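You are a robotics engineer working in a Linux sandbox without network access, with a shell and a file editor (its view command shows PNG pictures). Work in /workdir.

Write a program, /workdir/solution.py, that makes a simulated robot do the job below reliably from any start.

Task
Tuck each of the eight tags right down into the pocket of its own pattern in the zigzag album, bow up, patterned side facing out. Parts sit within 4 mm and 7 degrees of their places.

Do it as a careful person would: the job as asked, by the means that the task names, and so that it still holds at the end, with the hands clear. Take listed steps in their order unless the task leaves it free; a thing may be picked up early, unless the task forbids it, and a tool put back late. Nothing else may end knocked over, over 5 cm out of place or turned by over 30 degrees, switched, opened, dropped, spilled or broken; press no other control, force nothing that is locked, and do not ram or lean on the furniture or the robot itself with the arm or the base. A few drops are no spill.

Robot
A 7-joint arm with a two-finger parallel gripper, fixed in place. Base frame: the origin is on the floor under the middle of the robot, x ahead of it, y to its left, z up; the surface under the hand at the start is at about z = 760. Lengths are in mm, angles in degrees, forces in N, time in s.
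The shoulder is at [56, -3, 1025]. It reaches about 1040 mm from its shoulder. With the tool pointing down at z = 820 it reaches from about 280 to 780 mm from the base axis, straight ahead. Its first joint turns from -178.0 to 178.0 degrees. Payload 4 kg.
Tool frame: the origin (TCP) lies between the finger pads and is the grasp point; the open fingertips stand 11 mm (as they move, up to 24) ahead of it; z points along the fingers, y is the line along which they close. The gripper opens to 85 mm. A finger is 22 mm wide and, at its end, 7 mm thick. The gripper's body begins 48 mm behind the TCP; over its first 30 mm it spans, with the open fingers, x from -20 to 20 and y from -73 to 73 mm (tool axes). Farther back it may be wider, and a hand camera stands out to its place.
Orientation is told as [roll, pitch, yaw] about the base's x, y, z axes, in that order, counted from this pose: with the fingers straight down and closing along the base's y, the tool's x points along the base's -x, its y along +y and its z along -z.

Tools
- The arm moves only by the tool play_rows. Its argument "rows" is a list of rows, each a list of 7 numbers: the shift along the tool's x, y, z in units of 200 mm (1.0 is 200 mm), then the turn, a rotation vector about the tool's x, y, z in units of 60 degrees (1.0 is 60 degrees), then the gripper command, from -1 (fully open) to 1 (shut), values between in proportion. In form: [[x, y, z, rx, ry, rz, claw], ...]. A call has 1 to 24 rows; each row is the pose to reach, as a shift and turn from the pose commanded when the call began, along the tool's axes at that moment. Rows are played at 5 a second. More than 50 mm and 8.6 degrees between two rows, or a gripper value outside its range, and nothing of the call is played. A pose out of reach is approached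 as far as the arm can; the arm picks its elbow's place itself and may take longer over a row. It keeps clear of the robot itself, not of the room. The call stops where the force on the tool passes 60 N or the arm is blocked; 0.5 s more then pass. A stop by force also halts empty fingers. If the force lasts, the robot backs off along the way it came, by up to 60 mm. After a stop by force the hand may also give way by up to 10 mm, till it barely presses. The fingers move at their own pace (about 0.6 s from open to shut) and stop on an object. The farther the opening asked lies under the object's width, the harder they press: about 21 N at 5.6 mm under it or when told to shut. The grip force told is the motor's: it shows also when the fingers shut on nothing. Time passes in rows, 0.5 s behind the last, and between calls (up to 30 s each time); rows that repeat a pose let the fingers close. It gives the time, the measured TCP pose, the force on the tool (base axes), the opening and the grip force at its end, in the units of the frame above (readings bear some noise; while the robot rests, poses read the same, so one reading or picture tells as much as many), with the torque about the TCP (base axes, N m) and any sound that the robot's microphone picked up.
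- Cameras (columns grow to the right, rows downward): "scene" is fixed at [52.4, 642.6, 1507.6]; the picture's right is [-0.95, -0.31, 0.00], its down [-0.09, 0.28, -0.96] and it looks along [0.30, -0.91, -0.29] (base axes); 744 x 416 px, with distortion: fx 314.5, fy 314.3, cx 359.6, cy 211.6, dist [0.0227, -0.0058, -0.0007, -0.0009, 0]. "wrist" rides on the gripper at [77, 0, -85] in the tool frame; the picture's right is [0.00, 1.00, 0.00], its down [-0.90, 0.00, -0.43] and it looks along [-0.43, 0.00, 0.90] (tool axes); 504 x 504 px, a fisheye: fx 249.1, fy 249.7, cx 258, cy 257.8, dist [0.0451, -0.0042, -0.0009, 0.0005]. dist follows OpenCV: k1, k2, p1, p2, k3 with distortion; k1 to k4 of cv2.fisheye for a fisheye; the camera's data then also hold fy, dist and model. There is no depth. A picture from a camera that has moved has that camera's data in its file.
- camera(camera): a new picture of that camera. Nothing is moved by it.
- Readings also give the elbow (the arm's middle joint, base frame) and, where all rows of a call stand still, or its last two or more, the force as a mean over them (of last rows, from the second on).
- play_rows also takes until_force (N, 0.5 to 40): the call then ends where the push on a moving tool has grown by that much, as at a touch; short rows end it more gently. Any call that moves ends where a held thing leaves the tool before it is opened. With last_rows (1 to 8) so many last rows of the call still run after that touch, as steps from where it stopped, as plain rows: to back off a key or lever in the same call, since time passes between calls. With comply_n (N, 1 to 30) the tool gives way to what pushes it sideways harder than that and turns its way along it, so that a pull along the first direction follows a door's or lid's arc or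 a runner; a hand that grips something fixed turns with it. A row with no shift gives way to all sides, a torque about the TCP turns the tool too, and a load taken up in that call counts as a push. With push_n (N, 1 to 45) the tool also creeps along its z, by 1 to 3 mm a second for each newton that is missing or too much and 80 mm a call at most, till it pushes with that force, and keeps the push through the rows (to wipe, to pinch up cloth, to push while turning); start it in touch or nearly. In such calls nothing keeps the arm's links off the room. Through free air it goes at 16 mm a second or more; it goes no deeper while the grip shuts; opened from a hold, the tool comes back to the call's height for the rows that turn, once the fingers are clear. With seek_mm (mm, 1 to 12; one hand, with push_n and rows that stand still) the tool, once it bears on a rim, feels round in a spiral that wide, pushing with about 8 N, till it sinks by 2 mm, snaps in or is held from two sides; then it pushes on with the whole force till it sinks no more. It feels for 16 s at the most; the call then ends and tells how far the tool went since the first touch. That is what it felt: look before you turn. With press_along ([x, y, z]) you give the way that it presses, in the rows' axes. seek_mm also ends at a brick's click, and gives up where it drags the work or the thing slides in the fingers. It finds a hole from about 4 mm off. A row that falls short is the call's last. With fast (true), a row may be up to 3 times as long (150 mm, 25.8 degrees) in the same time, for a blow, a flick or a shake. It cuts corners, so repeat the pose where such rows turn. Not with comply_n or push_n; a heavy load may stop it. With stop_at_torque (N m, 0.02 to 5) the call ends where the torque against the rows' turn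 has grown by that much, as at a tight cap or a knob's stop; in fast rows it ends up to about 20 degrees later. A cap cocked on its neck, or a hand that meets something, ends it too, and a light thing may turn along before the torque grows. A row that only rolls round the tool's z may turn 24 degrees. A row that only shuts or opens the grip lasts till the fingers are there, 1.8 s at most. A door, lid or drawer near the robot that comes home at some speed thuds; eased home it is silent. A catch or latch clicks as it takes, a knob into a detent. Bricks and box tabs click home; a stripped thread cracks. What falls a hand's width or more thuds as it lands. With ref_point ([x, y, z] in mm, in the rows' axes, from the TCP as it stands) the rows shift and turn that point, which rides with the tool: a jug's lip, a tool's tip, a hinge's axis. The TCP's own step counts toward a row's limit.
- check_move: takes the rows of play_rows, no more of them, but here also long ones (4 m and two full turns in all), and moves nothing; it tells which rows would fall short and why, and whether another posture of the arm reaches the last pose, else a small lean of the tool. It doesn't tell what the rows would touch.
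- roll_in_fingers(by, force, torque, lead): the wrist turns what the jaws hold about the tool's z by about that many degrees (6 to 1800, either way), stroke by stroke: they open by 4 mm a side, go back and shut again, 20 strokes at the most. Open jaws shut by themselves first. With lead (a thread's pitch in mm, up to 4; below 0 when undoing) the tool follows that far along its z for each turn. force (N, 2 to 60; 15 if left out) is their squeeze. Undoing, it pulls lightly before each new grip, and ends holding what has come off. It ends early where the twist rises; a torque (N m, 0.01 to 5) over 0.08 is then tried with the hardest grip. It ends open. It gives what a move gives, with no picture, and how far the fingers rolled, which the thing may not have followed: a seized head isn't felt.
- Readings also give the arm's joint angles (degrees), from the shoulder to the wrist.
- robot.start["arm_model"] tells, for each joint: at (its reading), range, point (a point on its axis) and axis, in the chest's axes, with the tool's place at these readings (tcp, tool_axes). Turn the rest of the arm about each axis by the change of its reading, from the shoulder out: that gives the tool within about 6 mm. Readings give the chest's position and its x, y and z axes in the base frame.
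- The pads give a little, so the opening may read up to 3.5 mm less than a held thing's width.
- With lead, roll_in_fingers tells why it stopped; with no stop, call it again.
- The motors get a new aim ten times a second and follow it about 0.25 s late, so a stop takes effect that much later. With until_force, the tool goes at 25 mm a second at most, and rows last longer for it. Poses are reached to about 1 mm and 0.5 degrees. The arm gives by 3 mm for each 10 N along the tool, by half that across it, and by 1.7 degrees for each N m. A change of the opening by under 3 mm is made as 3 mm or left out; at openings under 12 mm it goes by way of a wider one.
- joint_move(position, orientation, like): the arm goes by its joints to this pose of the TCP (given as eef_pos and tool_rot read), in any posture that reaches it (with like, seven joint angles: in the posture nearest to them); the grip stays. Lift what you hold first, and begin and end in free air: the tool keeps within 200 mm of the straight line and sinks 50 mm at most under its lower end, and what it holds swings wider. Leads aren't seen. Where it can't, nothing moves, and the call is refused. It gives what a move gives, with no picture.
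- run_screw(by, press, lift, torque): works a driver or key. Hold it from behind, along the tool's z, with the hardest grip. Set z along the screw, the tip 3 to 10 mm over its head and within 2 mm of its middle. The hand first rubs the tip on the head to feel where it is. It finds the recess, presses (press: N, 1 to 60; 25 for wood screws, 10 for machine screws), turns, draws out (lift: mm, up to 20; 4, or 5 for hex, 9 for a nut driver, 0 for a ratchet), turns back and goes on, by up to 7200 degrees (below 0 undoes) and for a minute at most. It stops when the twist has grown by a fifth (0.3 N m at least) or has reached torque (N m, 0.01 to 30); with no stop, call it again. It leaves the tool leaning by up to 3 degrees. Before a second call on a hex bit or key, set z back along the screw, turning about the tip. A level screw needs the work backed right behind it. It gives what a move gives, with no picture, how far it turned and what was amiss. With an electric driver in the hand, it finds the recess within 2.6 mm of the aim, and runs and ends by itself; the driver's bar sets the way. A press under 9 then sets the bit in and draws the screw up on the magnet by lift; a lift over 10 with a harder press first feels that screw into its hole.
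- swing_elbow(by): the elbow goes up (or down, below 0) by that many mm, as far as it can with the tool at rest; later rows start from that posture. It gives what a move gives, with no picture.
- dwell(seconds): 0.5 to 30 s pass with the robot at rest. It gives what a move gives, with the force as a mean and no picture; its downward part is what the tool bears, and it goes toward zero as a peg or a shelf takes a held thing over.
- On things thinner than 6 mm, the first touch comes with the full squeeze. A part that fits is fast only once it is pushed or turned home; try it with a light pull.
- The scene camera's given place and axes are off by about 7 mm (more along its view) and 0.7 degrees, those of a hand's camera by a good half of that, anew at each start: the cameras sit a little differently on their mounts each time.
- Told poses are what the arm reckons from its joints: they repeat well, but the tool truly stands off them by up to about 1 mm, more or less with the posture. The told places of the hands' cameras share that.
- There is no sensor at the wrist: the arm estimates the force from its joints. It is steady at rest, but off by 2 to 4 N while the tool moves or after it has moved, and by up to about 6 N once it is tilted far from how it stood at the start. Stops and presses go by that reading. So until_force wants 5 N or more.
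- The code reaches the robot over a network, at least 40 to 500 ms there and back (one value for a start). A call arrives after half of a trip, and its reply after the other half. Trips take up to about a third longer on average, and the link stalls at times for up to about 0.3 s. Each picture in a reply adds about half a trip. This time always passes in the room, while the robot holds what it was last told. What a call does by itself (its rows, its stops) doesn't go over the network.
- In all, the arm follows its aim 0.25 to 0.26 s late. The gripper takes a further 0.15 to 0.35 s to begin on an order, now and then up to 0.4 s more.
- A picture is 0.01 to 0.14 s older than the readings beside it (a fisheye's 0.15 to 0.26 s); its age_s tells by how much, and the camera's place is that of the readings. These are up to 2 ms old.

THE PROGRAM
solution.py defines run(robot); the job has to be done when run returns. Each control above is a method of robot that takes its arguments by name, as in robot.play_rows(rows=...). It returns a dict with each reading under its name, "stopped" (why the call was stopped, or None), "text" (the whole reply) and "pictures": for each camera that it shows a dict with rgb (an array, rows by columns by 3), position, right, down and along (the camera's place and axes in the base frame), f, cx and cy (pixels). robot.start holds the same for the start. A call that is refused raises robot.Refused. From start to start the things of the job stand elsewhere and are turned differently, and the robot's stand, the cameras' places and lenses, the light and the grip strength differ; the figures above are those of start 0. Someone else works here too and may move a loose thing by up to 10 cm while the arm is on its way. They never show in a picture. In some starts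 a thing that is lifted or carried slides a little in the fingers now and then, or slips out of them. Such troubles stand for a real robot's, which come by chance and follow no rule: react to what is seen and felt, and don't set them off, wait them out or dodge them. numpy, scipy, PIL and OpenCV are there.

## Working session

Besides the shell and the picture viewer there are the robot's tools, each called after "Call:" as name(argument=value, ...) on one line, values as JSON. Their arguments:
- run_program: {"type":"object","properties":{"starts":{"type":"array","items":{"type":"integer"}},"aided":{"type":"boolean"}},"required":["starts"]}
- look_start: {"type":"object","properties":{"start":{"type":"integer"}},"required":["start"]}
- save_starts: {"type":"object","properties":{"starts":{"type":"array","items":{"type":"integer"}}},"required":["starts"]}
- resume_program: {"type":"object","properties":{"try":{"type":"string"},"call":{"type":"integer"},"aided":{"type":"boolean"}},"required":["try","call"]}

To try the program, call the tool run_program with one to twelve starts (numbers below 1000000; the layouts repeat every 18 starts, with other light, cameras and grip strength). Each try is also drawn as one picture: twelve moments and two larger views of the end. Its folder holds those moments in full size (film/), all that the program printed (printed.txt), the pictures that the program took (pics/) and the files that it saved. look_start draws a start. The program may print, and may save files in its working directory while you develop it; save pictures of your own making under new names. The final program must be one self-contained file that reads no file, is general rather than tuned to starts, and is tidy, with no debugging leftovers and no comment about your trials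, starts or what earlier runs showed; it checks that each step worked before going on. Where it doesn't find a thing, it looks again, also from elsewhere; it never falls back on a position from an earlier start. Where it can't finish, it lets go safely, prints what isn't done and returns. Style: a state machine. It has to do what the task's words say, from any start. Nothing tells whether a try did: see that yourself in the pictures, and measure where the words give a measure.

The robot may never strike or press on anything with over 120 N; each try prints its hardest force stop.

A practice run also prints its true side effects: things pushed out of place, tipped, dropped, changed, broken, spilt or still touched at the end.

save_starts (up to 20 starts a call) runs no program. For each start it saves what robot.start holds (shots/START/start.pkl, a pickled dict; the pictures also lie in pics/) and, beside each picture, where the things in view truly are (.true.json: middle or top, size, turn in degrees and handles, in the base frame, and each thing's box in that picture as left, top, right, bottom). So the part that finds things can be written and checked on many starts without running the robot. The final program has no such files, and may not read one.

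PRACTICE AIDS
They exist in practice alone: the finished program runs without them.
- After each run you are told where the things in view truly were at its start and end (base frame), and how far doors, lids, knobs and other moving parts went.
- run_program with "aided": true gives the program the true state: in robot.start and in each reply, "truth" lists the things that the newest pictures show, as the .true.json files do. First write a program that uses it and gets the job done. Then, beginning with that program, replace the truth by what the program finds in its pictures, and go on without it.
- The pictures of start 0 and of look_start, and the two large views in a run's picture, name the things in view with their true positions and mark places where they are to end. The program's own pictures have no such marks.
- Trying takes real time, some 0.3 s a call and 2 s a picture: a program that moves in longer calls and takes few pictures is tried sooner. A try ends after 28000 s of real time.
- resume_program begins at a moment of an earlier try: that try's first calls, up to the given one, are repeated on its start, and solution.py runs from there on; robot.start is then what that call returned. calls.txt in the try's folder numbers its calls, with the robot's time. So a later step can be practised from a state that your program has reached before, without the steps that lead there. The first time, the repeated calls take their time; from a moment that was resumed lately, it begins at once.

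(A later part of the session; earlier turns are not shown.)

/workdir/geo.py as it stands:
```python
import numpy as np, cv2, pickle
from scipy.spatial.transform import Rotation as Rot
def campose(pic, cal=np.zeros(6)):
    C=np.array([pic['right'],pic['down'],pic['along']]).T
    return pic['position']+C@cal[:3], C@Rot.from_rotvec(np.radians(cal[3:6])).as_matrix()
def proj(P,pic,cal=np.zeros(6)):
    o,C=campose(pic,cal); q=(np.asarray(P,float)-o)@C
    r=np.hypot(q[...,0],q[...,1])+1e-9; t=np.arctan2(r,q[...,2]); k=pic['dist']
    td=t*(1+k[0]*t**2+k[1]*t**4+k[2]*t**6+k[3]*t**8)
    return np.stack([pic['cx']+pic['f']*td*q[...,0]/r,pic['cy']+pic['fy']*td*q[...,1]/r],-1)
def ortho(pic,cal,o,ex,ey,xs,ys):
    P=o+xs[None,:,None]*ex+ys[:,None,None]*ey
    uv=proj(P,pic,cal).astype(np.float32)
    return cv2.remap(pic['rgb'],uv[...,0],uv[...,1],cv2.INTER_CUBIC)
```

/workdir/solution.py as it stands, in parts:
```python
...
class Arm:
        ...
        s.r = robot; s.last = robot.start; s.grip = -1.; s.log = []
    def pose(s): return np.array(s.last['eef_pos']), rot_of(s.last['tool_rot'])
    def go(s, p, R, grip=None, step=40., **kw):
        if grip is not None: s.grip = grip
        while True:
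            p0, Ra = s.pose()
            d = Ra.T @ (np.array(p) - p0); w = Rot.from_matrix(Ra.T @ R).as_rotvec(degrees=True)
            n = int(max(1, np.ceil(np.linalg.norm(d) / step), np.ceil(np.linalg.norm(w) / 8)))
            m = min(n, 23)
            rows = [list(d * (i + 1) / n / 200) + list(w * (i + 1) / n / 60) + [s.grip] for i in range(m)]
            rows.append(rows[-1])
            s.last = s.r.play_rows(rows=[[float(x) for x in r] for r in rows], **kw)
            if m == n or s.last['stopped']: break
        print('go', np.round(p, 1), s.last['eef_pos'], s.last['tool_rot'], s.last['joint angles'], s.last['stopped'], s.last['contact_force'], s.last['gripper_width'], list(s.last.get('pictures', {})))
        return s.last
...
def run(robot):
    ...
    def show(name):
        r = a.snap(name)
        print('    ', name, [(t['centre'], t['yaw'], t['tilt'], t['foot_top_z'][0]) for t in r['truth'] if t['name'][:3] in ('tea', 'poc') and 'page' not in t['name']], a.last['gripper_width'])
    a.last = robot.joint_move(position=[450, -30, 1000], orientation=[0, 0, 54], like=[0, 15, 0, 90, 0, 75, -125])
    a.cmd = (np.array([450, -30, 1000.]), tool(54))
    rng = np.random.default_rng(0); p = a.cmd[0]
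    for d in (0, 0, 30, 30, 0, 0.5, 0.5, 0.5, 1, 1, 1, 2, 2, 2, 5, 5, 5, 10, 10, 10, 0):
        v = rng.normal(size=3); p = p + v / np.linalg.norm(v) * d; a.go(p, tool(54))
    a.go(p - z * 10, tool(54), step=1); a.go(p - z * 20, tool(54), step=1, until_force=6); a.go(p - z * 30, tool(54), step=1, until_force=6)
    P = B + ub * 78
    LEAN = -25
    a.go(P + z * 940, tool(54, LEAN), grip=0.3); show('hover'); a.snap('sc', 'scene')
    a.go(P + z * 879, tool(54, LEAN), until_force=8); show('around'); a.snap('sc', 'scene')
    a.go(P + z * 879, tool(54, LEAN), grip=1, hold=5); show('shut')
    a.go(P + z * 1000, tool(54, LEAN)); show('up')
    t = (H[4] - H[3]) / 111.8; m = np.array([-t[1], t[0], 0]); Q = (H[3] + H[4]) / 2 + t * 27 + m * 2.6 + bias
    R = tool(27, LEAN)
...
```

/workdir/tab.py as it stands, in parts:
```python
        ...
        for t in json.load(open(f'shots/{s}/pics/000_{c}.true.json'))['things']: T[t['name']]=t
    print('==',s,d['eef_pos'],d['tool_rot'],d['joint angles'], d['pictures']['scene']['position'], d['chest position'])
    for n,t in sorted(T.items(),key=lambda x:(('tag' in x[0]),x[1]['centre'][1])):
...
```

Call:
run_program(starts=[11], aided=true)

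```text
start 11: the program ran to its end; ended at 110 s after 82 calls; force stops 0; side effects: none; picture: runs/005_start11/film.png
truly, at the start (base frame, mm): teal pocket tag middle [567.0, 49.0, 822.0], turned -126.0 degrees; pink pocket tag middle [501.0, -31.0, 822.0], turned -126.0 degrees; yellow pocket tag middle [625.0, 136.0, 822.0], turned -126.0 degrees; black pocket tag middle [440.0, -115.0, 822.0], turned 54.0 degrees; purple pocket tag middle [598.0, 91.0, 822.0], turned -126.0 degrees; green pocket tag middle [409.0, -157.0, 822.0], turned -126.0 degrees; red pocket tag middle [475.0, -76.0, 822.0], turned -126.0 degrees; blue pocket tag middle [536.0, 7.0, 822.0], turned 54.0 degrees; slotted batten middle [519.0, -12.0, 773.0], turned -126.0 degrees; pocket album middle [633.0, -138.0, 812.0], turned -135.0 degrees
truly, at the end (base frame, mm): teal pocket tag middle [771.0, -14.0, 844.0], turned -153.0 degrees; pink pocket tag middle [501.0, -31.0, 822.0], turned -126.0 degrees; yellow pocket tag middle [625.0, 136.0, 822.0], turned -126.0 degrees; black pocket tag middle [440.0, -115.0, 822.0], turned 54.0 degrees; purple pocket tag middle [598.0, 91.0, 822.0], turned -126.0 degrees; green pocket tag middle [409.0, -157.0, 822.0], turned -126.0 degrees; red pocket tag middle [475.0, -76.0, 822.0], turned -126.0 degrees; blue pocket tag middle [536.0, 7.0, 822.0], turned 54.0 degrees; pocket album middle [633.0, -138.0, 812.0], turned -135.0 degrees; metal table lamp cord middle [950.0, -38.0, 769.0]; slotted batten middle [519.0, -12.0, 773.0], turned -126.0 degrees; metal table lamp middle [732.0, -400.0, 1081.0], turned -135.0 degrees; metal table lamp plug middle [1123.0, 204.0, 880.0], turned -45.0 degrees

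gusset   d= 15.0 err [-0.5  0.1  4.5] [ 0.08  0.04 -0.26] z 952.6 F [2.3, 1.7, 1.5] [-0.14, 0.25, 0.12] stopped in row 16: the force o
     gusset [([774.0, -12.0, 897.0], -153.0, 0, 840.0), ([633.0, -138.0, 812.0], -135.0, 0, 760.0)] 1.6
         d= 10.5 err [ 0.5  0.2 -0.5] [0.08 0.04 0.24] z 962.6 F [1.5, -0.6, -1.9] [0.25, 0.07, 0.06] 
     after [([775.0, -12.0, 906.0], -153.0, 0, 850.0), ([633.0, -138.0, 812.0], -135.0, 0, 760.0)] 1.6
         d=  4.0 err [-0.4 -0.2  0. ] [0.08 0.04 0.24] z 963.1 F [2.7, 0.7, -0.3] [0.07, 0.37, 0.01] 
enter    d= 18.0 err [ 0.9 -0.1 -0.2] [-0.08 -0.04  0.26] z 944.9 F [2.7, -1.2, 0.5] [0.05, 0.33, 0.1] 
     enter [([772.0, -14.0, 889.0], -153.0, 0, 832.0), ([633.0, -138.0, 812.0], -135.0, 0, 760.0)] 1.6
down     d= 40.0 err [ 0.3 -0.6 -0.2] [0.08 0.04 0.24] z 904.9 F [1.8, 0.0, 0.6] [0.04, 0.22, 0.19] 
     down [([772.0, -14.0, 849.0], -153.0, 0, 792.0), ([633.0, -138.0, 812.0], -135.0, 0, 760.0)] 1.6
z902     d=  3.0 err [ 0.5 -0.6  0.6] [0.08 0.04 0.24] z 902.7 F [1.2, -1.0, 0.0] [0.17, 0.13, 0.22] 
     z902 [([772.0, -14.0, 847.0], -153.0, 0, 790.0), ([633.0, -138.0, 812.0], -135.0, 0, 760.0)] 1.6
z900     d=  2.0 err [ 0.4 -0.5  0.6] [ 0.  -0.   0.3] z 900.7 F [1.6, -0.2, 2.0] [0.01, 0.25, 0.15] 
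     z900 [([772.0, -14.0, 845.0], -153.0, 0, 788.0), ([633.0, -138.0, 812.0], -135.0, 0, 760.0)] 1.6
z898     d=  2.0 err [ 0.6 -0.6  2.6] [ 0.  -0.   0.2] z 900.7 F [1.2, -0.1, 4.6] [-0.04, 0.34, 0.14] 
     z898 [([772.0, -14.0, 844.0], -153.0, 0, 788.0), ([633.0, -138.0, 812.0], -135.0, 0, 760.0)] 1.6
z896     d=  2.0 err [ 0.8 -0.6  4.5] [-0.05  0.09  0.2 ] z 900.6 F [0.4, -0.1, 7.1] [-0.03, 0.41, 0.13] 
     z896 [([772.0, -14.0, 844.0], -153.0, 0, 788.0), ([633.0, -138.0, 812.0], -135.0, 0, 760.0)] 1.6
z894     d=  2.0 err [ 1.2 -0.6  6.5] [-0.05  0.09  0.3 ] z 900.6 F [-0.1, -0.4, 9.3] [0.01, 0.52, 0.16] 
     z894 [([772.0, -14.0, 844.0], -153.0, 0, 788.0), ([633.0, -138.0, 812.0], -135.0, 0, 760.0)] 1.6
         d=  7.0 err [ 0.2 -0.6 -0.4] [0.08 0.04 0.24] z 900.7 F [2.5, -0.5, 0.4] [0.17, 0.28, 0.15] 
         d=  0.0 err [ 0.2 -0.6 -0.4] [0.08 0.04 0.24] z 900.7 F [2.4, -0.4, -0.2] [0.16, 0.32, 0.15] 
     open [([771.0, -14.0, 844.0], -153.0, 0, 788.0), ([633.0, -138.0, 812.0], -135.0, 0, 760.0)] 20.8
         d= 60.0 err [ 0.1 -0.2  0.3] [ 0.  -0.   0.2] z 961.4 F [1.1, 0.5, -0.9] [0.09, 0.16, 0.14] 
     away [([771.0, -14.0, 844.0], -153.0, 0, 788.0), ([633.0, -138.0, 812.0], -135.0, 0, 760.0)] 20.8
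```

```bash
cd /workdir; head -56 runs/005_start11/printed.txt | sed -e 's/, (\[633.0, -138.0, 812.0\], -135.0, 0, 760.0)/ A=/; s/\.0,/,/g' | awk 'NR<25{sub(/ z .*/,"")}1' | tr -s ' ' | cut -c1-130; python3 -c "
import pickle
from PIL import Image
L=pickle.load(open('runs/005_start11/log.pkl','rb'))
from geo import *
p=L[3]['pic'];C=np.array([p['right'],p['down'],p['along']]).T;q=(np.array(L[3]['pos'])-p['position'])@C;u,v=int(p['cx']+p['f']*q[0]/q[2]),int(p['cy']+p['f']*q[1]/q[2])
a=Image.fromarray((np.clip(p['rgb']/255*1.5,0,1)**.7*255).astype(np.uint8)).crop((u-50,v-70,u+90,v+50)).resize((840,720),Image.BICUBIC)
W=Image.new('RGB',(840+720,720));W.paste(a,(0,0));W.paste(Image.fromarray(L[5]['pic']['rgb']).crop((150,130,390,370)).resize((720,720),Image.BICUBIC),(840,0));W.save('v/a.png')
"
```

```text
 d= 0.0 err [-0.1 0.3 -0.1] [-0.04 0.28 0.1 ]
 d= 0.0 err [-0.1 0.3 -0.1] [-0.04 0.28 0.1 ]
 d= 30.0 err [ 0.1 0.2 -0.2] [-0.02 0.14 -0. ]
 d= 30.0 err [0.4 0.3 0.2] [-0.08 0.06 -0. ]
 d= 0.0 err [0.5 0.5 0.1] [-0.02 0.14 -0. ]
 d= 0.5 err [-0.4 -0.3 0.4] [-0.08 0.06 -0. ]
 d= 0.5 err [-0.4 0.6 0.2] [-0.08 0.06 -0. ]
 d= 0.5 err [ 0.3 0.2 -0.1] [-0.02 0.14 -0. ]
 d= 1.0 err [ 0.5 0.1 -0.3] [-0.02 0.14 -0. ]
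 d= 1.0 err [ 0.3 -0.2 -0.4] [-0.08 0.06 -0. ]
 d= 1.0 err [ 0.3 0.2 -0.3] [-0.08 0.06 -0. ]
 d= 2.0 err [-0.2 0.5 -0. ] [-0.02 0.14 -0. ]
 d= 2.0 err [-0. -0.4 -0.3] [-0.02 0.14 -0. ]
 d= 2.0 err [-0.2 -0.4 -0.4] [-0.02 0.14 -0. ]
 d= 5.0 err [ 0.1 0.2 -0.5] [-0.02 0.14 -0. ]
 d= 5.0 err [-0.1 -0. -0.4] [-0.08 0.06 -0. ]
 d= 5.0 err [-0. -0.3 -0.1] [-0.02 0.14 -0. ]
 d= 10.0 err [-0.3 -0.5 -0.3] [-0.08 0.06 -0.1 ]
 d= 10.0 err [ 0.2 0.1 -0.5] [-0.08 0.06 -0. ]
 d= 10.0 err [-0.1 -0.7 -0.1] [-0.02 0.14 -0.1 ]
 d= 0.0 err [-0.2 -0.5 0.1] [-0.08 0.06 -0. ]
 d= 10.0 err [-0.1 -0.2 -0.3] [-0.02 0.14 -0. ]
 d= 10.0 err [ 0.2 -0.3 -0.1] [-0.02 0.14 -0. ]
 d= 10.0 err [-0.1 -0.3 -0.4] [-0.02 0.14 -0. ]
 d=149.2 err [ 0.3 -0.6 -0.7] [-0.19 0.25 -0.16] z 939.3 F [1.8, 0.8, -1.2] [-0.01, 0.28, 0.08] 
 hover [([567, 49, 822.0], -126, 3, 766.0) A=] 29.6
 d= 61.0 err [ 0.1 -0.2 -0.5] [-0.11 0.19 -0.16] z 878.5 F [1.4, 0.2, 1.5] [0.01, 0.37, 0.12] 
 around [([567, 49, 822.0], -126, 3, 766.0) A=] 29.6
 d= 0.0 err [ 0.2 -0.3 -0.4] [-0.16 0.12 -0.2 ] z 878.6 F [1.3, 0, 1.9] [0.02, 0.34, 0.12] 
 shut [([565, 51, 822.0], -126, 0, 766.0) A=] 1.6
 d=121.0 err [-0.9 -0.5 -0.6] [-0.11 0.19 -0.16] z 999.4 F [2.1, 0.7, -0.5] [-0.03, 0.37, 0.08] 
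 up [([564, 51, 944.0], -126, 0, 887.0) A=] 1.6
 d=199.6 err [-0. 0.1 -0.5] [ 0.13 -0.05 0.24] z 999.6 F [0.1, -0.4, 0.2] [0.06, -0.02, 0.03] 
 over [([759, 9, 944.0], -153, 0, 887.0) A=] 1.6
 d= 42.1 err [ 0. -0.3 0.2] [ 0.08 0.04 -0.26] z 963.3 F [1.2, 0.2, 0.4] [-0.02, 0.2, 0.18] 
 pre5 [([769, -9, 907.0], -153, 0, 851.0) A=] 1.6
m1 d= 4.0 err [-0. -0.4 0.1] [ 0.08 0.04 -0.26] z 963.2 F [1.1, 0.7, 0.0] [-0.07, 0.22, 0.09] 
 m1 [([770, -13, 907.0], -153, 0, 850.0) A=] 1.6
m0 d= 1.0 err [-0.5 -0.2 0.1] [ 0.08 0.04 -0.26] z 963.2 F [1.6, 1.8, -1.0] [-0.15, 0.25, 0.07] 
 m0 [([770, -14, 907.0], -153, 0, 850.0) A=] 1.6
m-1 d= 1.0 err [-0.4 -0.2 -0.5] [ 0.08 0.04 -0.26] z 962.6 F [1.5, 0.7, -0.8] [0.05, 0.21, 0.1] 
 m-1 [([771, -14, 907.0], -153, 0, 850.0) A=] 1.6
m-2 d= 1.0 err [0.2 0.1 0.1] [ 0.37 0.07 -0.13] z 963.2 F [1.6, 1.5, -1.1] [0.26, 0.27, 0.18] 
 m-2 [([772, -15, 907.0], -153, 1, 850.0) A=] 1.6
m-3 d= 1.0 err [-0.6 0.2 -0.1] [ 0.37 0.07 -0.13] z 963.0 F [1.7, 1.7, -1.3] [0.3, 0.27, 0.19] 
 m-3 [([772, -15, 907.0], -153, 1, 850.0) A=] 1.6
m-4 d= 1.0 err [-0.5 0.6 0.1] [ 0.32 0.16 -0.23] z 963.2 F [2, 0.7, -1.1] [0.38, 0.4, 0.21] 
 m-4 [([772, -16, 907.0], -153, 1, 850.0) A=] 1.6
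m0 d= 4.0 err [-0.3 0.4 0. ] [ 0.08 0.04 -0.26] z 963.1 F [1.7, -0.8, 0.4] [0.2, 0.26, 0.15] 
 m0 [([771, -13, 907.0], -153, 0, 850.0) A=] 1.6
 d= 3.0 err [ 0.3 -0.1 -0.3] [ 0.08 0.04 -0.26] z 962.8 F [1.2, 0.9, 0.1] [-0.07, 0.13, 0.02] 
rim d= 15.0 err [-0.6 -0.2 -0.3] [ 0.08 0.04 -0.26] z 947.8 F [1.3, -0.2, 1.3] [0.1, 0.33, 0.2] 
 rim [([769, -11, 892.0], -153, 0, 835.0) A=] 1.6
 d= 15.0 err [ 0.2 -0.4 -0.3] [ 0.08 0.04 -0.26] z 962.8 F [3.2, 0.6, -0.9] [0.06, 0.31, 0.14] 
 d= 5.0 err [-0.1 -0.2 -0.6] [ 0.08 0.04 -0.26] z 962.5 F [2.1, 0.6, -1.7] [0.02, 0.15, 0.12] 
gusset d= 15.0 err [-0.5 0.1 4.5] [ 0.08 0.04 -0.26] z 952.6 F [2.3, 1.7, 1.5] [-0.14, 0.25, 0.12] stopped in row 16: the force o
```

View /workdir/v/a.png

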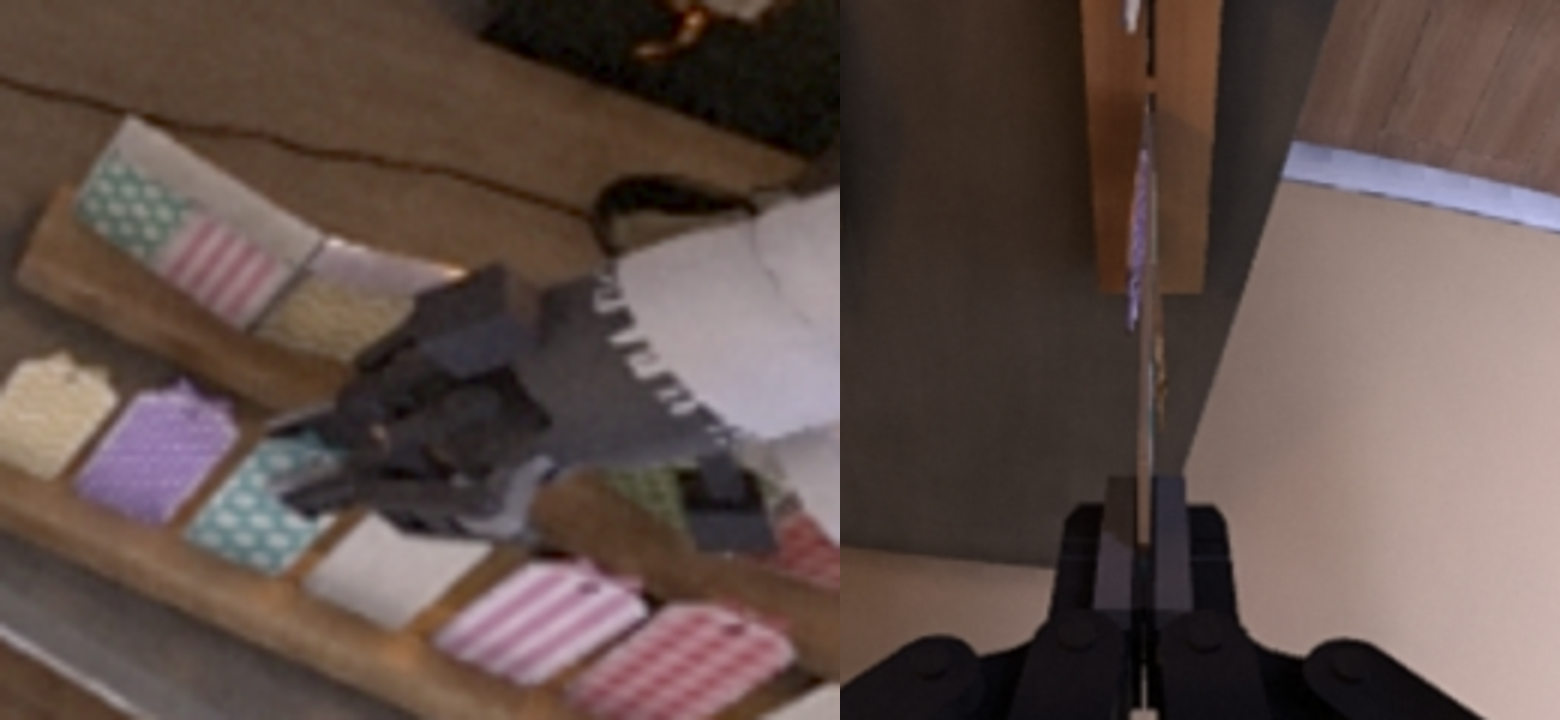

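```bash
mkdir -p /workdir/src; cd /workdir; cat > src/a_base.py <<'E'
"""Tuck eight tags from a slotted batten into the pockets of their patterns in a zigzag album.

The album, the batten and the tags are found by fitting their outlines to pictures of the wrist
camera, whose mount is calibrated on the album. Lengths are in mm, angles in degrees.
"""
from dataclasses import dataclass, field, replace

import cv2
import numpy as np
from scipy.ndimage import gaussian_filter, gaussian_filter1d, map_coordinates
from scipy.optimize import least_squares, linear_sum_assignment
from scipy.spatial.transform import Rotation

# The things. Heights count from the table top.
TABLE_Z = 760.0
PANEL_WIDTH, PANEL_FOLD, PANEL_THICK, PANEL_TOP = 111.8, 18.0, 2.5, 104.0
POCKET_OFFSET, POCKET_FRONT, POCKET_MOUTH, POCKET_FLOOR = 27.0, 4.8, 80.0, 28.0
POCKET_MIDDLE = 2.5  # from the middle plane of the panel to that of the slit
BATTEN_LENGTH, BATTEN_WIDTH, BATTEN_TOP = 430.0, 50.0, 26.0
SLOT_PITCH, SLOT_FLOOR = 52.0, 6.0
TAG_WIDTH, TAG_HEIGHT, TAG_THICK, TAG_CHAMFER, BOW_HEIGHT = 42.0, 106.0, 1.6, 9.0, 7.0
COUNT = 8

# The hand, in the tool frame.
CAMERA_AT = np.array([77.0, 0.0, -85.0])
CAMERA_TILT = 25.5
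FINGER_TIP = 24.0
FULL_OPENING = 85.0

X, Y, UP = np.eye(3)
TOOL_DOWN = np.diag([-1.0, 1.0, -1.0])
BRIGHT, WOOD = 0, 1


# ---------------------------------------------------------------- geometry

def turn(axis, degrees):
    return Rotation.from_rotvec(np.radians(degrees) * np.asarray(axis, float)).as_matrix()


def bearing(vector):
    return float(np.degrees(np.arctan2(vector[1], vector[0])))


@dataclass(frozen=True)
class Frame:
    """An upright frame: x along a thing, y out of its front, z up."""
    origin: np.ndarray
    yaw: float

    @property
    def axes(self):
        return turn(UP, self.yaw)

    def at(self, along=0.0, out=0.0, up=0.0):
        return self.origin + self.axes @ np.array([along, out, up])

    def child(self, along=0.0, out=0.0, up=0.0, yaw=0.0):
        return Frame(self.at(along, out, up), self.yaw + yaw)

    def local(self, point):
        return (point - self.origin) @ self.axes


@dataclass(frozen=True)
class Pose:
    """A tool pose. The hand leans in the plane of its pads and rolls across it."""
    pos: np.ndarray
    heading: float
    lean: float = 0.0
    roll: float = 0.0

    @property
    def axes(self):
        return turn(UP, self.heading) @ TOOL_DOWN @ turn(X, self.roll) @ turn(Y, self.lean)

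    def shifted(self, by):
        return replace(self, pos=self.pos + by)

    def towards(self, other, share):
        mix = lambda a, b: a + (b - a) * share
        return Pose(mix(self.pos, other.pos), mix(self.heading, other.heading),
                    mix(self.lean, other.lean), mix(self.roll, other.roll))


def pose_with(tool_point, at, heading, lean=0.0, roll=0.0):
    """The pose that brings a point of the tool to a place, the heading within the wrist's turn."""
    heading = bearing(at) + (heading - bearing(at)) % 360.0
    pose = Pose(np.asarray(at, float), heading, lean, roll)
    return pose.shifted(-pose.axes @ tool_point)


def panel_frame(album, panel):
    along = (panel - 1.5) * PANEL_WIDTH * np.cos(np.radians(PANEL_FOLD))
    return album.child(along, yaw=PANEL_FOLD * (-1) ** panel)


def pocket_frame(album, pocket):
    return panel_frame(album, pocket // 2).child(POCKET_OFFSET * (1 if pocket % 2 else -1))


def slot_frame(batten, slot):
    return batten.child((slot - (COUNT - 1) / 2) * SLOT_PITCH)


@dataclass
class Edges:
    """Points on a thing's edges, with the normals of the two faces that meet there."""
    points: np.ndarray
    side: np.ndarray
    face: np.ndarray
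    channel: np.ndarray

    @staticmethod
    def line(start, end, count, side, face, channel=BRIGHT):
        tile = lambda v: np.tile(np.asarray(v, float), (count, 1))
        return Edges(np.linspace(start, end, count), tile(side), tile(face), np.full(count, channel))

    @staticmethod
    def join(parts):
        return Edges(*(np.concatenate([getattr(part, name) for part in parts])
                       for name in ("points", "side", "face", "channel")))

    def placed(self, origin, axes):
        return Edges(origin + self.points @ axes.T, self.side @ axes.T, self.face @ axes.T,
                     self.channel)


def album_edges():
    """The top edges of the four panels."""
    half = PANEL_WIDTH / 2 - 7
    panel = Edges.join([Edges.line((-half, s * PANEL_THICK / 2, PANEL_TOP),
                                   (half, s * PANEL_THICK / 2, PANEL_TOP), 16, s * Y, UP)
                        for s in (1, -1)])
    frames = [panel_frame(Frame(np.zeros(3), 0.0), i) for i in range(COUNT // 2)]
    return Edges.join([panel.placed(frame.origin, frame.axes) for frame in frames])


def batten_edges():
    """The top and bottom edges of the batten."""
    a, b = BATTEN_LENGTH / 2, BATTEN_WIDTH / 2
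    parts = []
    for s in (1, -1):
        for z, face in ((BATTEN_TOP, UP), (0.0, -UP)):
            parts.append(Edges.line((8 - a, s * b, z), (a - 8, s * b, z), 30, s * Y, face, WOOD))
            parts.append(Edges.line((s * a, 6 - b, z), (s * a, b - 6, z), 5, s * X, face, WOOD))
    return Edges.join(parts)


def tag_edges(lowest):
    """The outline of a tag from the height `lowest` up, counted from the middle of its foot."""
    w, h, c = TAG_WIDTH / 2, TAG_HEIGHT, TAG_CHAMFER
    parts = []
    for f in (1, -1):
        y = f * TAG_THICK / 2
        for s in (1, -1):
            slant = (s * X + UP) / np.sqrt(2)
            parts += [Edges.line((s * w, y, lowest), (s * w, y, h - c - 3), 10, s * X, f * Y),
                      Edges.line((s * (w - 2), y, h - c + 2), (s * (w - c + 2), y, h - 2), 4, slant, f * Y),
                      Edges.line((s * 5, y, h), (s * (w - c - 2), y, h), 2, UP, f * Y)]
    return Edges.join(parts)


ALBUM_EDGES = album_edges()
BATTEN_EDGES = batten_edges()
STANDING_TAG_EDGES = tag_edges(BATTEN_TOP - SLOT_FLOOR + 12)
TUCKED_TAG_EDGES = tag_edges(PANEL_TOP - POCKET_FLOOR + 8)

E
cat > src/b_vision.py <<'E'

# ---------------------------------------------------------------- seeing

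class View:
    """A picture of the wrist camera. `mount` is the camera's shift and turn from its told place."""

    def __init__(self, picture, opening):
        self.lens = {key: picture[key] for key in ("f", "fy", "cx", "cy", "dist")}
        self.told_at = np.asarray(picture["position"], float)
        told = np.array([picture["right"], picture["down"], picture["along"]], float).T
        self.told_axes = Rotation.from_matrix(told).as_matrix()
        self.tool_axes = self.told_axes @ (turn(Y, -CAMERA_TILT) @ turn(UP, 90)).T
        self.tool_at = self.told_at - self.tool_axes @ CAMERA_AT
        self.opening = opening
        self.rgb = np.asarray(picture["rgb"], np.float32)
        red, green, blue = np.moveaxis(self.rgb, 2, 0)
        gain = 55.0 / max(float(np.median(green[60:280, 80:420])), 10.0)
        self.channels = (gaussian_filter(gain * (red + 2 * green + 2 * blue) / 5, 0.5),
                         gaussian_filter(60 * np.log(red + 4) - 45 * np.log(green + 4), 0.9) * 4)

    def eye(self, mount):
        return self.told_at + self.told_axes @ mount[:3]

    def project(self, points, mount):
        axes = self.told_axes @ turn(mount[3:], 1.0)
        ray = (points - self.eye(mount)) @ axes
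        radius = np.hypot(ray[..., 0], ray[..., 1]) + 1e-9
        angle = np.arctan2(radius, ray[..., 2])
        scale = angle * np.polyval([*self.lens["dist"][3::-1], 1.0], angle ** 2) / radius
        return np.stack([self.lens["cx"] + self.lens["f"] * scale * ray[..., 0],
                         self.lens["cy"] + self.lens["fy"] * scale * ray[..., 1]], -1)

    def shows(self, points, mount):
        """Which points lie within the picture and are not behind the gripper."""
        pixels = self.project(points, mount)
        size = np.array(self.rgb.shape[1::-1])
        inside = ((pixels > 6) & (pixels < size - 7)).all(-1)
        inside &= np.linalg.norm(pixels - size / 2, axis=-1) < 0.53 * size[0]
        eye = (self.eye(mount) - self.tool_at) @ self.tool_axes
        ray = (points - self.tool_at) @ self.tool_axes - eye
        crossing = eye + ray * ((eye[0] - 12.0) / np.maximum(-ray[..., :1], 1e-6))
        behind_fingers = ((crossing[..., 2] < FINGER_TIP + 8)
                          & (np.abs(crossing[..., 1]) < self.opening / 2 + 22))
        return inside & ~behind_fingers & (crossing[..., 2] > 0)

    def sample(self, image, points, mount):
        pixels = self.project(points, mount).astype(np.float32)
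        return cv2.remap(image, pixels[..., 0], pixels[..., 1], cv2.INTER_LINEAR,
                         borderMode=cv2.BORDER_REPLICATE)

    def trace(self, edges, mount, reach):
        """Look across each visible silhouette point for the step from the thing to its ground.

        Returns which points were tried, where the steps are, their normals and their heights.
        """
        to_eye = self.eye(mount) - edges.points
        outline = (to_eye * edges.side).sum(1) * (to_eye * edges.face).sum(1) < 0
        tried = np.flatnonzero(outline & self.shows(edges.points, mount))
        points, side, face = edges.points[tried], edges.side[tried], edges.face[tried]
        pixels = self.project(points, mount)
        along = self.project(points + np.cross(side, face), mount) - pixels
        normal = along[:, ::-1] * (-1, 1) / (np.linalg.norm(along, axis=1, keepdims=True) + 1e-9)
        outward = self.project(points + side + face, mount) - pixels
        normal *= np.sign((outward * normal).sum(1, keepdims=True))
        offsets = np.arange(-reach - 1.5, reach + 1.51, 0.25)
        path = pixels[:, None] + offsets[:, None] * normal[:, None]
        profile = np.zeros(path.shape[:2])
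        for channel, image in enumerate(self.channels):
            rows = edges.channel[tried] == channel
            for slide in (-1.0, 0.0, 1.0):
                line = path[rows] + slide * (normal[rows, ::-1] * (-1, 1))[:, None]
                profile[rows] += map_coordinates(image, [line[..., 1], line[..., 0]], order=1,
                                                 mode="nearest") / 3
        step = -4 * gaussian_filter1d(profile, 2.4, axis=1, order=1, mode="nearest")
        best = step[:, 6:-6].argmax(1) + 6
        before, peak, after = (step[np.arange(len(best)), best + k] for k in (-1, 0, 1))
        refine = np.clip(0.5 * (before - after) / (before - 2 * peak + after - 1e-9), -1, 1)
        found = pixels + (offsets[best] + 0.25 * refine)[:, None] * normal
        return tried, found, normal, np.where((peak >= before) & (peak >= after), peak, 0.0)


@dataclass
class Fit:
    values: np.ndarray
    tried: np.ndarray  # per view and edge point: it should be seen
    met: np.ndarray    # per view and edge point: it is seen there

    def support(self, views=slice(None), points=slice(None), fewest=8):
        tried, met = self.tried[views][..., points], self.met[views][..., points]
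        return met.sum() / max(tried.sum(), fewest)


def fit_edges(views, model, spread, reaches):
    """Fit the values of `model(values) -> (edges, mount)`, expected within `spread` of zero."""
    spread = np.asarray(spread, float)
    values = np.zeros(len(spread))
    least_step = np.array([6.0, 3.0])
    for reach in reaches:
        edges, mount = model(values)
        tried = np.zeros((len(views), len(edges.points)), bool)
        traces = []
        for k, view in enumerate(views):
            index, found, normal, step = view.trace(edges, mount, reach)
            tried[k, index] = True
            clear = step > least_step[edges.channel[index]]
            traces.append((index[clear], found[clear], normal[clear]))

        def misses(trial):
            moved, camera = model(trial)
            return [((view.project(moved.points[index], camera) - found) * normal).sum(1)
                    for view, (index, found, normal) in zip(views, traces)]

        scale = max(0.4, reach / 5)

        def residuals(trial):
            miss = np.concatenate(misses(trial)) / scale
            return np.concatenate([np.sign(miss) * np.sqrt(np.log1p(miss ** 2)), trial / spread])

        values = least_squares(residuals, values, x_scale=spread, max_nfev=12).x
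    met = np.zeros_like(tried)
    for k, miss in enumerate(misses(values)):
        met[k, traces[k][0][np.abs(miss) < 1.2]] = True
    return Fit(values, tried, met)


def search_table(views, mount, edges, table_z, yaws):
    """The place on the table, within the arm's surroundings, where the edges match best."""
    cell, margin = 3.0, 80
    xs, ys = np.arange(-90.0, 1200.0, cell), np.arange(-840.0, 840.0, cell)
    plan = np.stack(np.meshgrid(xs, ys), -1)
    upright = np.flatnonzero((np.abs(edges.side[:, 2]) < 0.1) & (edges.face.sum(1) > 0))[::2]
    layers = {}
    for i in upright:
        height = 15.0 * round(edges.points[i, 2] / 15.0) if edges.face[i, 2] == 0 else edges.points[i, 2]
        direction = round(bearing(edges.side[i]))
        layers.setdefault((height, edges.channel[i]), {}).setdefault(direction, []).append(edges.points[i])
    slopes = {}
    for height, channel in layers:
        points = np.dstack([plan, np.full(plan.shape[:2], table_z + height)])
        total = np.zeros((2, *plan.shape[:2]), np.float32)
        for view in views:
            image = gaussian_filter(view.sample(view.channels[channel], points, mount), 1.2)
            slope = np.array(np.gradient(image)[::-1])
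            total += view.shows(points, mount) * slope / np.sqrt((slope ** 2).sum(0) + 4.0 ** 2)
        slopes[height, channel] = total
    rows, columns = len(ys) - 2 * margin, len(xs) - 2 * margin
    best = (-np.inf, None)
    for yaw in yaws:
        axes = turn(UP, yaw)
        score = np.zeros((rows, columns), np.float32)
        for key, groups in layers.items():
            for direction, points in groups.items():
                c, s = np.cos(np.radians(yaw + direction)), np.sin(np.radians(yaw + direction))
                falling = -np.float32(c) * slopes[key][0] - np.float32(s) * slopes[key][1]
                for i, j in np.rint((np.array(points) @ axes.T)[:, :2] / cell).astype(int) + margin:
                    score += falling[j:j + rows, i:i + columns]
        j, i = np.unravel_index(score.argmax(), score.shape)
        if score[j, i] > best[0]:
            best = (score[j, i], Frame(np.array([xs[i + margin], ys[j + margin], table_z]), yaw))
    return best[1]

E
cat > src/c_arm.py <<'E'

# ---------------------------------------------------------------- moving

class Arm:
    """Moves the tool through poses and keeps track of the pose that it is commanded to."""

    def __init__(self, robot):
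        self.robot = robot
        self.reading = robot.start
        self.offsets = []
        self.note_offset(View(robot.start["pictures"]["wrist"], FULL_OPENING))
        self.opening = FULL_OPENING
        self.aim_at, self.aim_axes = self.position, self.axes
        self.pose = Pose(self.position, self.reading["tool_rot"][2])
        model = robot.start["arm_model"]
        shoulder, elbow, wrist = (np.array(model["point"][i]) for i in (1, 3, 5))
        self.span = np.linalg.norm(elbow - shoulder) + np.linalg.norm(wrist - elbow)
        self.hand_length = np.linalg.norm(np.array(model["tcp"]) - wrist)
        self.shoulder = np.array(robot.start["chest position"]) + (*model["point"][0][:2], shoulder[2])

    def note_offset(self, view):
        self.offsets.append(np.array(self.reading["eef_pos"]) - view.tool_at)

    @property
    def position(self):
        """The measured place of the tool, as the camera's data count it."""
        return np.array(self.reading["eef_pos"]) - np.mean(self.offsets, 0)

    @property
    def axes(self):
        return Rotation.from_euler("xyz", self.reading["tool_rot"], degrees=True).as_matrix() @ TOOL_DOWN

    @property
    def width(self):
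        return self.reading["gripper_width"]

    def stretch(self, pose):
        """The distance from shoulder to wrist, as a share of the arm's span."""
        return np.linalg.norm(pose.pos - pose.axes[:, 2] * self.hand_length - self.shoulder) / self.span

    def reaches(self, *poses):
        return all(0.38 < self.stretch(pose) < 0.975 for pose in poses)

    def within_reach(self, pose):
        """The pose, shifted level towards or away from the shoulder until the arm reaches it."""
        for _ in range(60):
            if self.reaches(pose):
                break
            outward = (pose.pos - self.shoulder) * (1, 1, 0)
            pose = pose.shifted(outward / np.linalg.norm(outward) * (-5 if self.stretch(pose) > 0.5 else 5))
        return pose

    def move(self, *goals, step=40.0, opening=None, rest=1, touch=None):
        """Go straight through the goals. Returns False where the arm was stopped on the way."""
        if opening is not None:
            self.opening = opening
        path, last = [], self.pose
        for goal in goals:
            angle = np.linalg.norm([goal.heading - last.heading, goal.lean - last.lean, goal.roll - last.roll])
            count = int(np.ceil(max(np.linalg.norm(goal.pos - last.pos) / step, angle / 7.5, 1)))
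            path += [last.towards(goal, (i + 1) / count) for i in range(count)]
            last = goal
        path += [last] * rest
        for first in range(0, len(path), 22):
            if not self.play(path[first:first + 22], touch):
                return False
        return True

    def play(self, path, touch):
        claw = 1.0 - 2.0 * self.opening / FULL_OPENING
        rows = []
        for pose in path:
            shift = (pose.pos - self.aim_at) @ self.aim_axes / 200.0
            twist = Rotation.from_matrix(self.aim_axes.T @ pose.axes).as_rotvec(degrees=True) / 60.0
            rows.append([float(value) for value in (*shift, *twist, claw)])
        self.reading = self.robot.play_rows(rows=rows, **({"until_force": touch} if touch else {}))
        if not self.reading["stopped"] and np.linalg.norm(self.position - path[-1].pos) < 15:
            self.pose, self.aim_at, self.aim_axes = path[-1], path[-1].pos, path[-1].axes
            return True
        ends = [self.pose, *path]
        passed = [a.towards(b, share) for a, b in zip(ends, path) for share in np.linspace(0, 1, 21)]
        self.pose = min(passed, key=lambda pose: np.linalg.norm(pose.pos - self.position)
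                        + 100 * np.linalg.norm(pose.axes - self.axes))
        if np.linalg.norm(self.pose.pos - self.position) > 3:
            self.pose = replace(self.pose, pos=self.position)
        self.aim_at, self.aim_axes = self.pose.pos, self.pose.axes
        return False

    def unfold(self, position):
        """Take the plain posture, elbow up and wrist in the middle of its turn."""
        self.move(replace(self.pose, pos=position), opening=FULL_OPENING)
        pose = Pose(position, bearing(position) + 180.0)
        orientation = [0.0, 0.0, (pose.heading + 180.0) % 360.0 - 180.0]
        self.reading = self.robot.joint_move(
            position=[float(value) for value in position + np.mean(self.offsets, 0)],
            orientation=orientation, like=[bearing(position), 10.0, 0.0, 90.0, 0.0, 80.0, 0.0])
        self.pose, self.aim_at, self.aim_axes = pose, pose.pos, pose.axes

    def look(self, free=True):
        """Take a picture; in free air it also corrects the reckoning of the commanded pose."""
        view = View(self.robot.camera(camera="wrist")["pictures"]["wrist"], self.width)
        self.note_offset(view)
        if free:
            self.aim_at = self.aim_at + 0.5 * (view.tool_at - self.aim_at)
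            twist = Rotation.from_matrix(view.tool_axes @ self.aim_axes.T).as_rotvec(degrees=True)
            self.aim_axes = turn(twist, 0.5) @ self.aim_axes
        return view

    def look_from(self, eye, heading, lean=0.0):
        self.move(self.within_reach(pose_with(CAMERA_AT, eye, heading, lean)))
        return self.look()

E
cat > src/z_dev.py <<'E'

# DEV
import pickle as _pickle
class _Logged:
    def __init__(self, robot):
        self._r = robot; self.start = robot.start; self.Refused = robot.Refused
        self.log = [('start', {}, robot.start, '')]; self.tag = ''
    def __getattr__(self, name):
        f = getattr(self._r, name)
        def call(**kw):
            r = f(**kw); self.log.append((name, kw, r, self.tag)); return r
        return call
_run = run
def run(robot):
    r = _Logged(robot)
    try:
        _run(r)
    finally:
        _pickle.dump(r.log, open('log.pkl', 'wb'))
E
cat > src/x_collect.py <<'E'
def run(robot):
    arm = Arm(robot)
    arm.unfold(np.array([420., 0, 1080]))
    print(arm.reading['joint angles'])
    robot.tag = 'survey'
    arm.look_from(np.array([560., -40, 1160]), 225, 0)
    arm.look_from(np.array([420., 30, 1140]), 315, -10)
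    T = {t['name']: t for l in robot.log for t in l[2].get('truth', [])}
    a, b = T['pocket album'], T['slotted batten']
    album = Frame(np.array([*a['centre'][:2], 760.]), a['yaw'] + 180).child(0, -3.5)
    batten = Frame(np.array([*b['centre'][:2], 760.]), b['yaw'] + 180)
    def lk(tag, fr, e, h, lean):
        robot.tag = tag; arm.look_from(fr.at(*e), fr.yaw + h, lean); print(tag, arm.reading['joint angles'], np.round(arm.position - arm.pose.pos, 1), arm.reading['stopped'])
    lk('afront', album, (105, 135, 240), -90, -15); lk('afront', album, (-105, 135, 240), -90, -15)
    lk('atop', album, (0, 10, 250), 180, 0); lk('atop', album, (30, 10, 290), 180, 20)
    lk('aback', album, (40, -30, 270), 90, 0)
    lk('atop', album, (-100, 15, 250), 0, -20); lk('atop', album, (-60, 15, 260), 0, 0)
    lk('tside', batten, (26, 110, 230), 0, 0)
    lk('tback', batten, (-100, -110, 240), 90, -10); lk('tback', batten, (100, -110, 240), 90, -10)
    lk('tfront', batten, (100, 120, 240), -90, -10); lk('tfront', batten, (-100, 120, 240), -90, -10)
    print(T['slotted batten']['centre'], [t['centre'] for t in robot.log[-1][2]['truth'] if t['name'] == 'slotted batten'])
E
cat src/a_base.py src/b_vision.py src/c_arm.py src/x_collect.py src/z_dev.py > solution.py; python3 -c "
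import solution as s, numpy as np
print(s.turn(s.Y,-25.5)@s.turn(s.UP,90))"
```

```text
[[ 2.00414193e-16 -9.02585284e-01 -4.30511097e-01]
 [ 1.00000000e+00  2.22044605e-16  0.00000000e+00]
 [ 9.55926664e-17 -4.30511097e-01  9.02585284e-01]]
```

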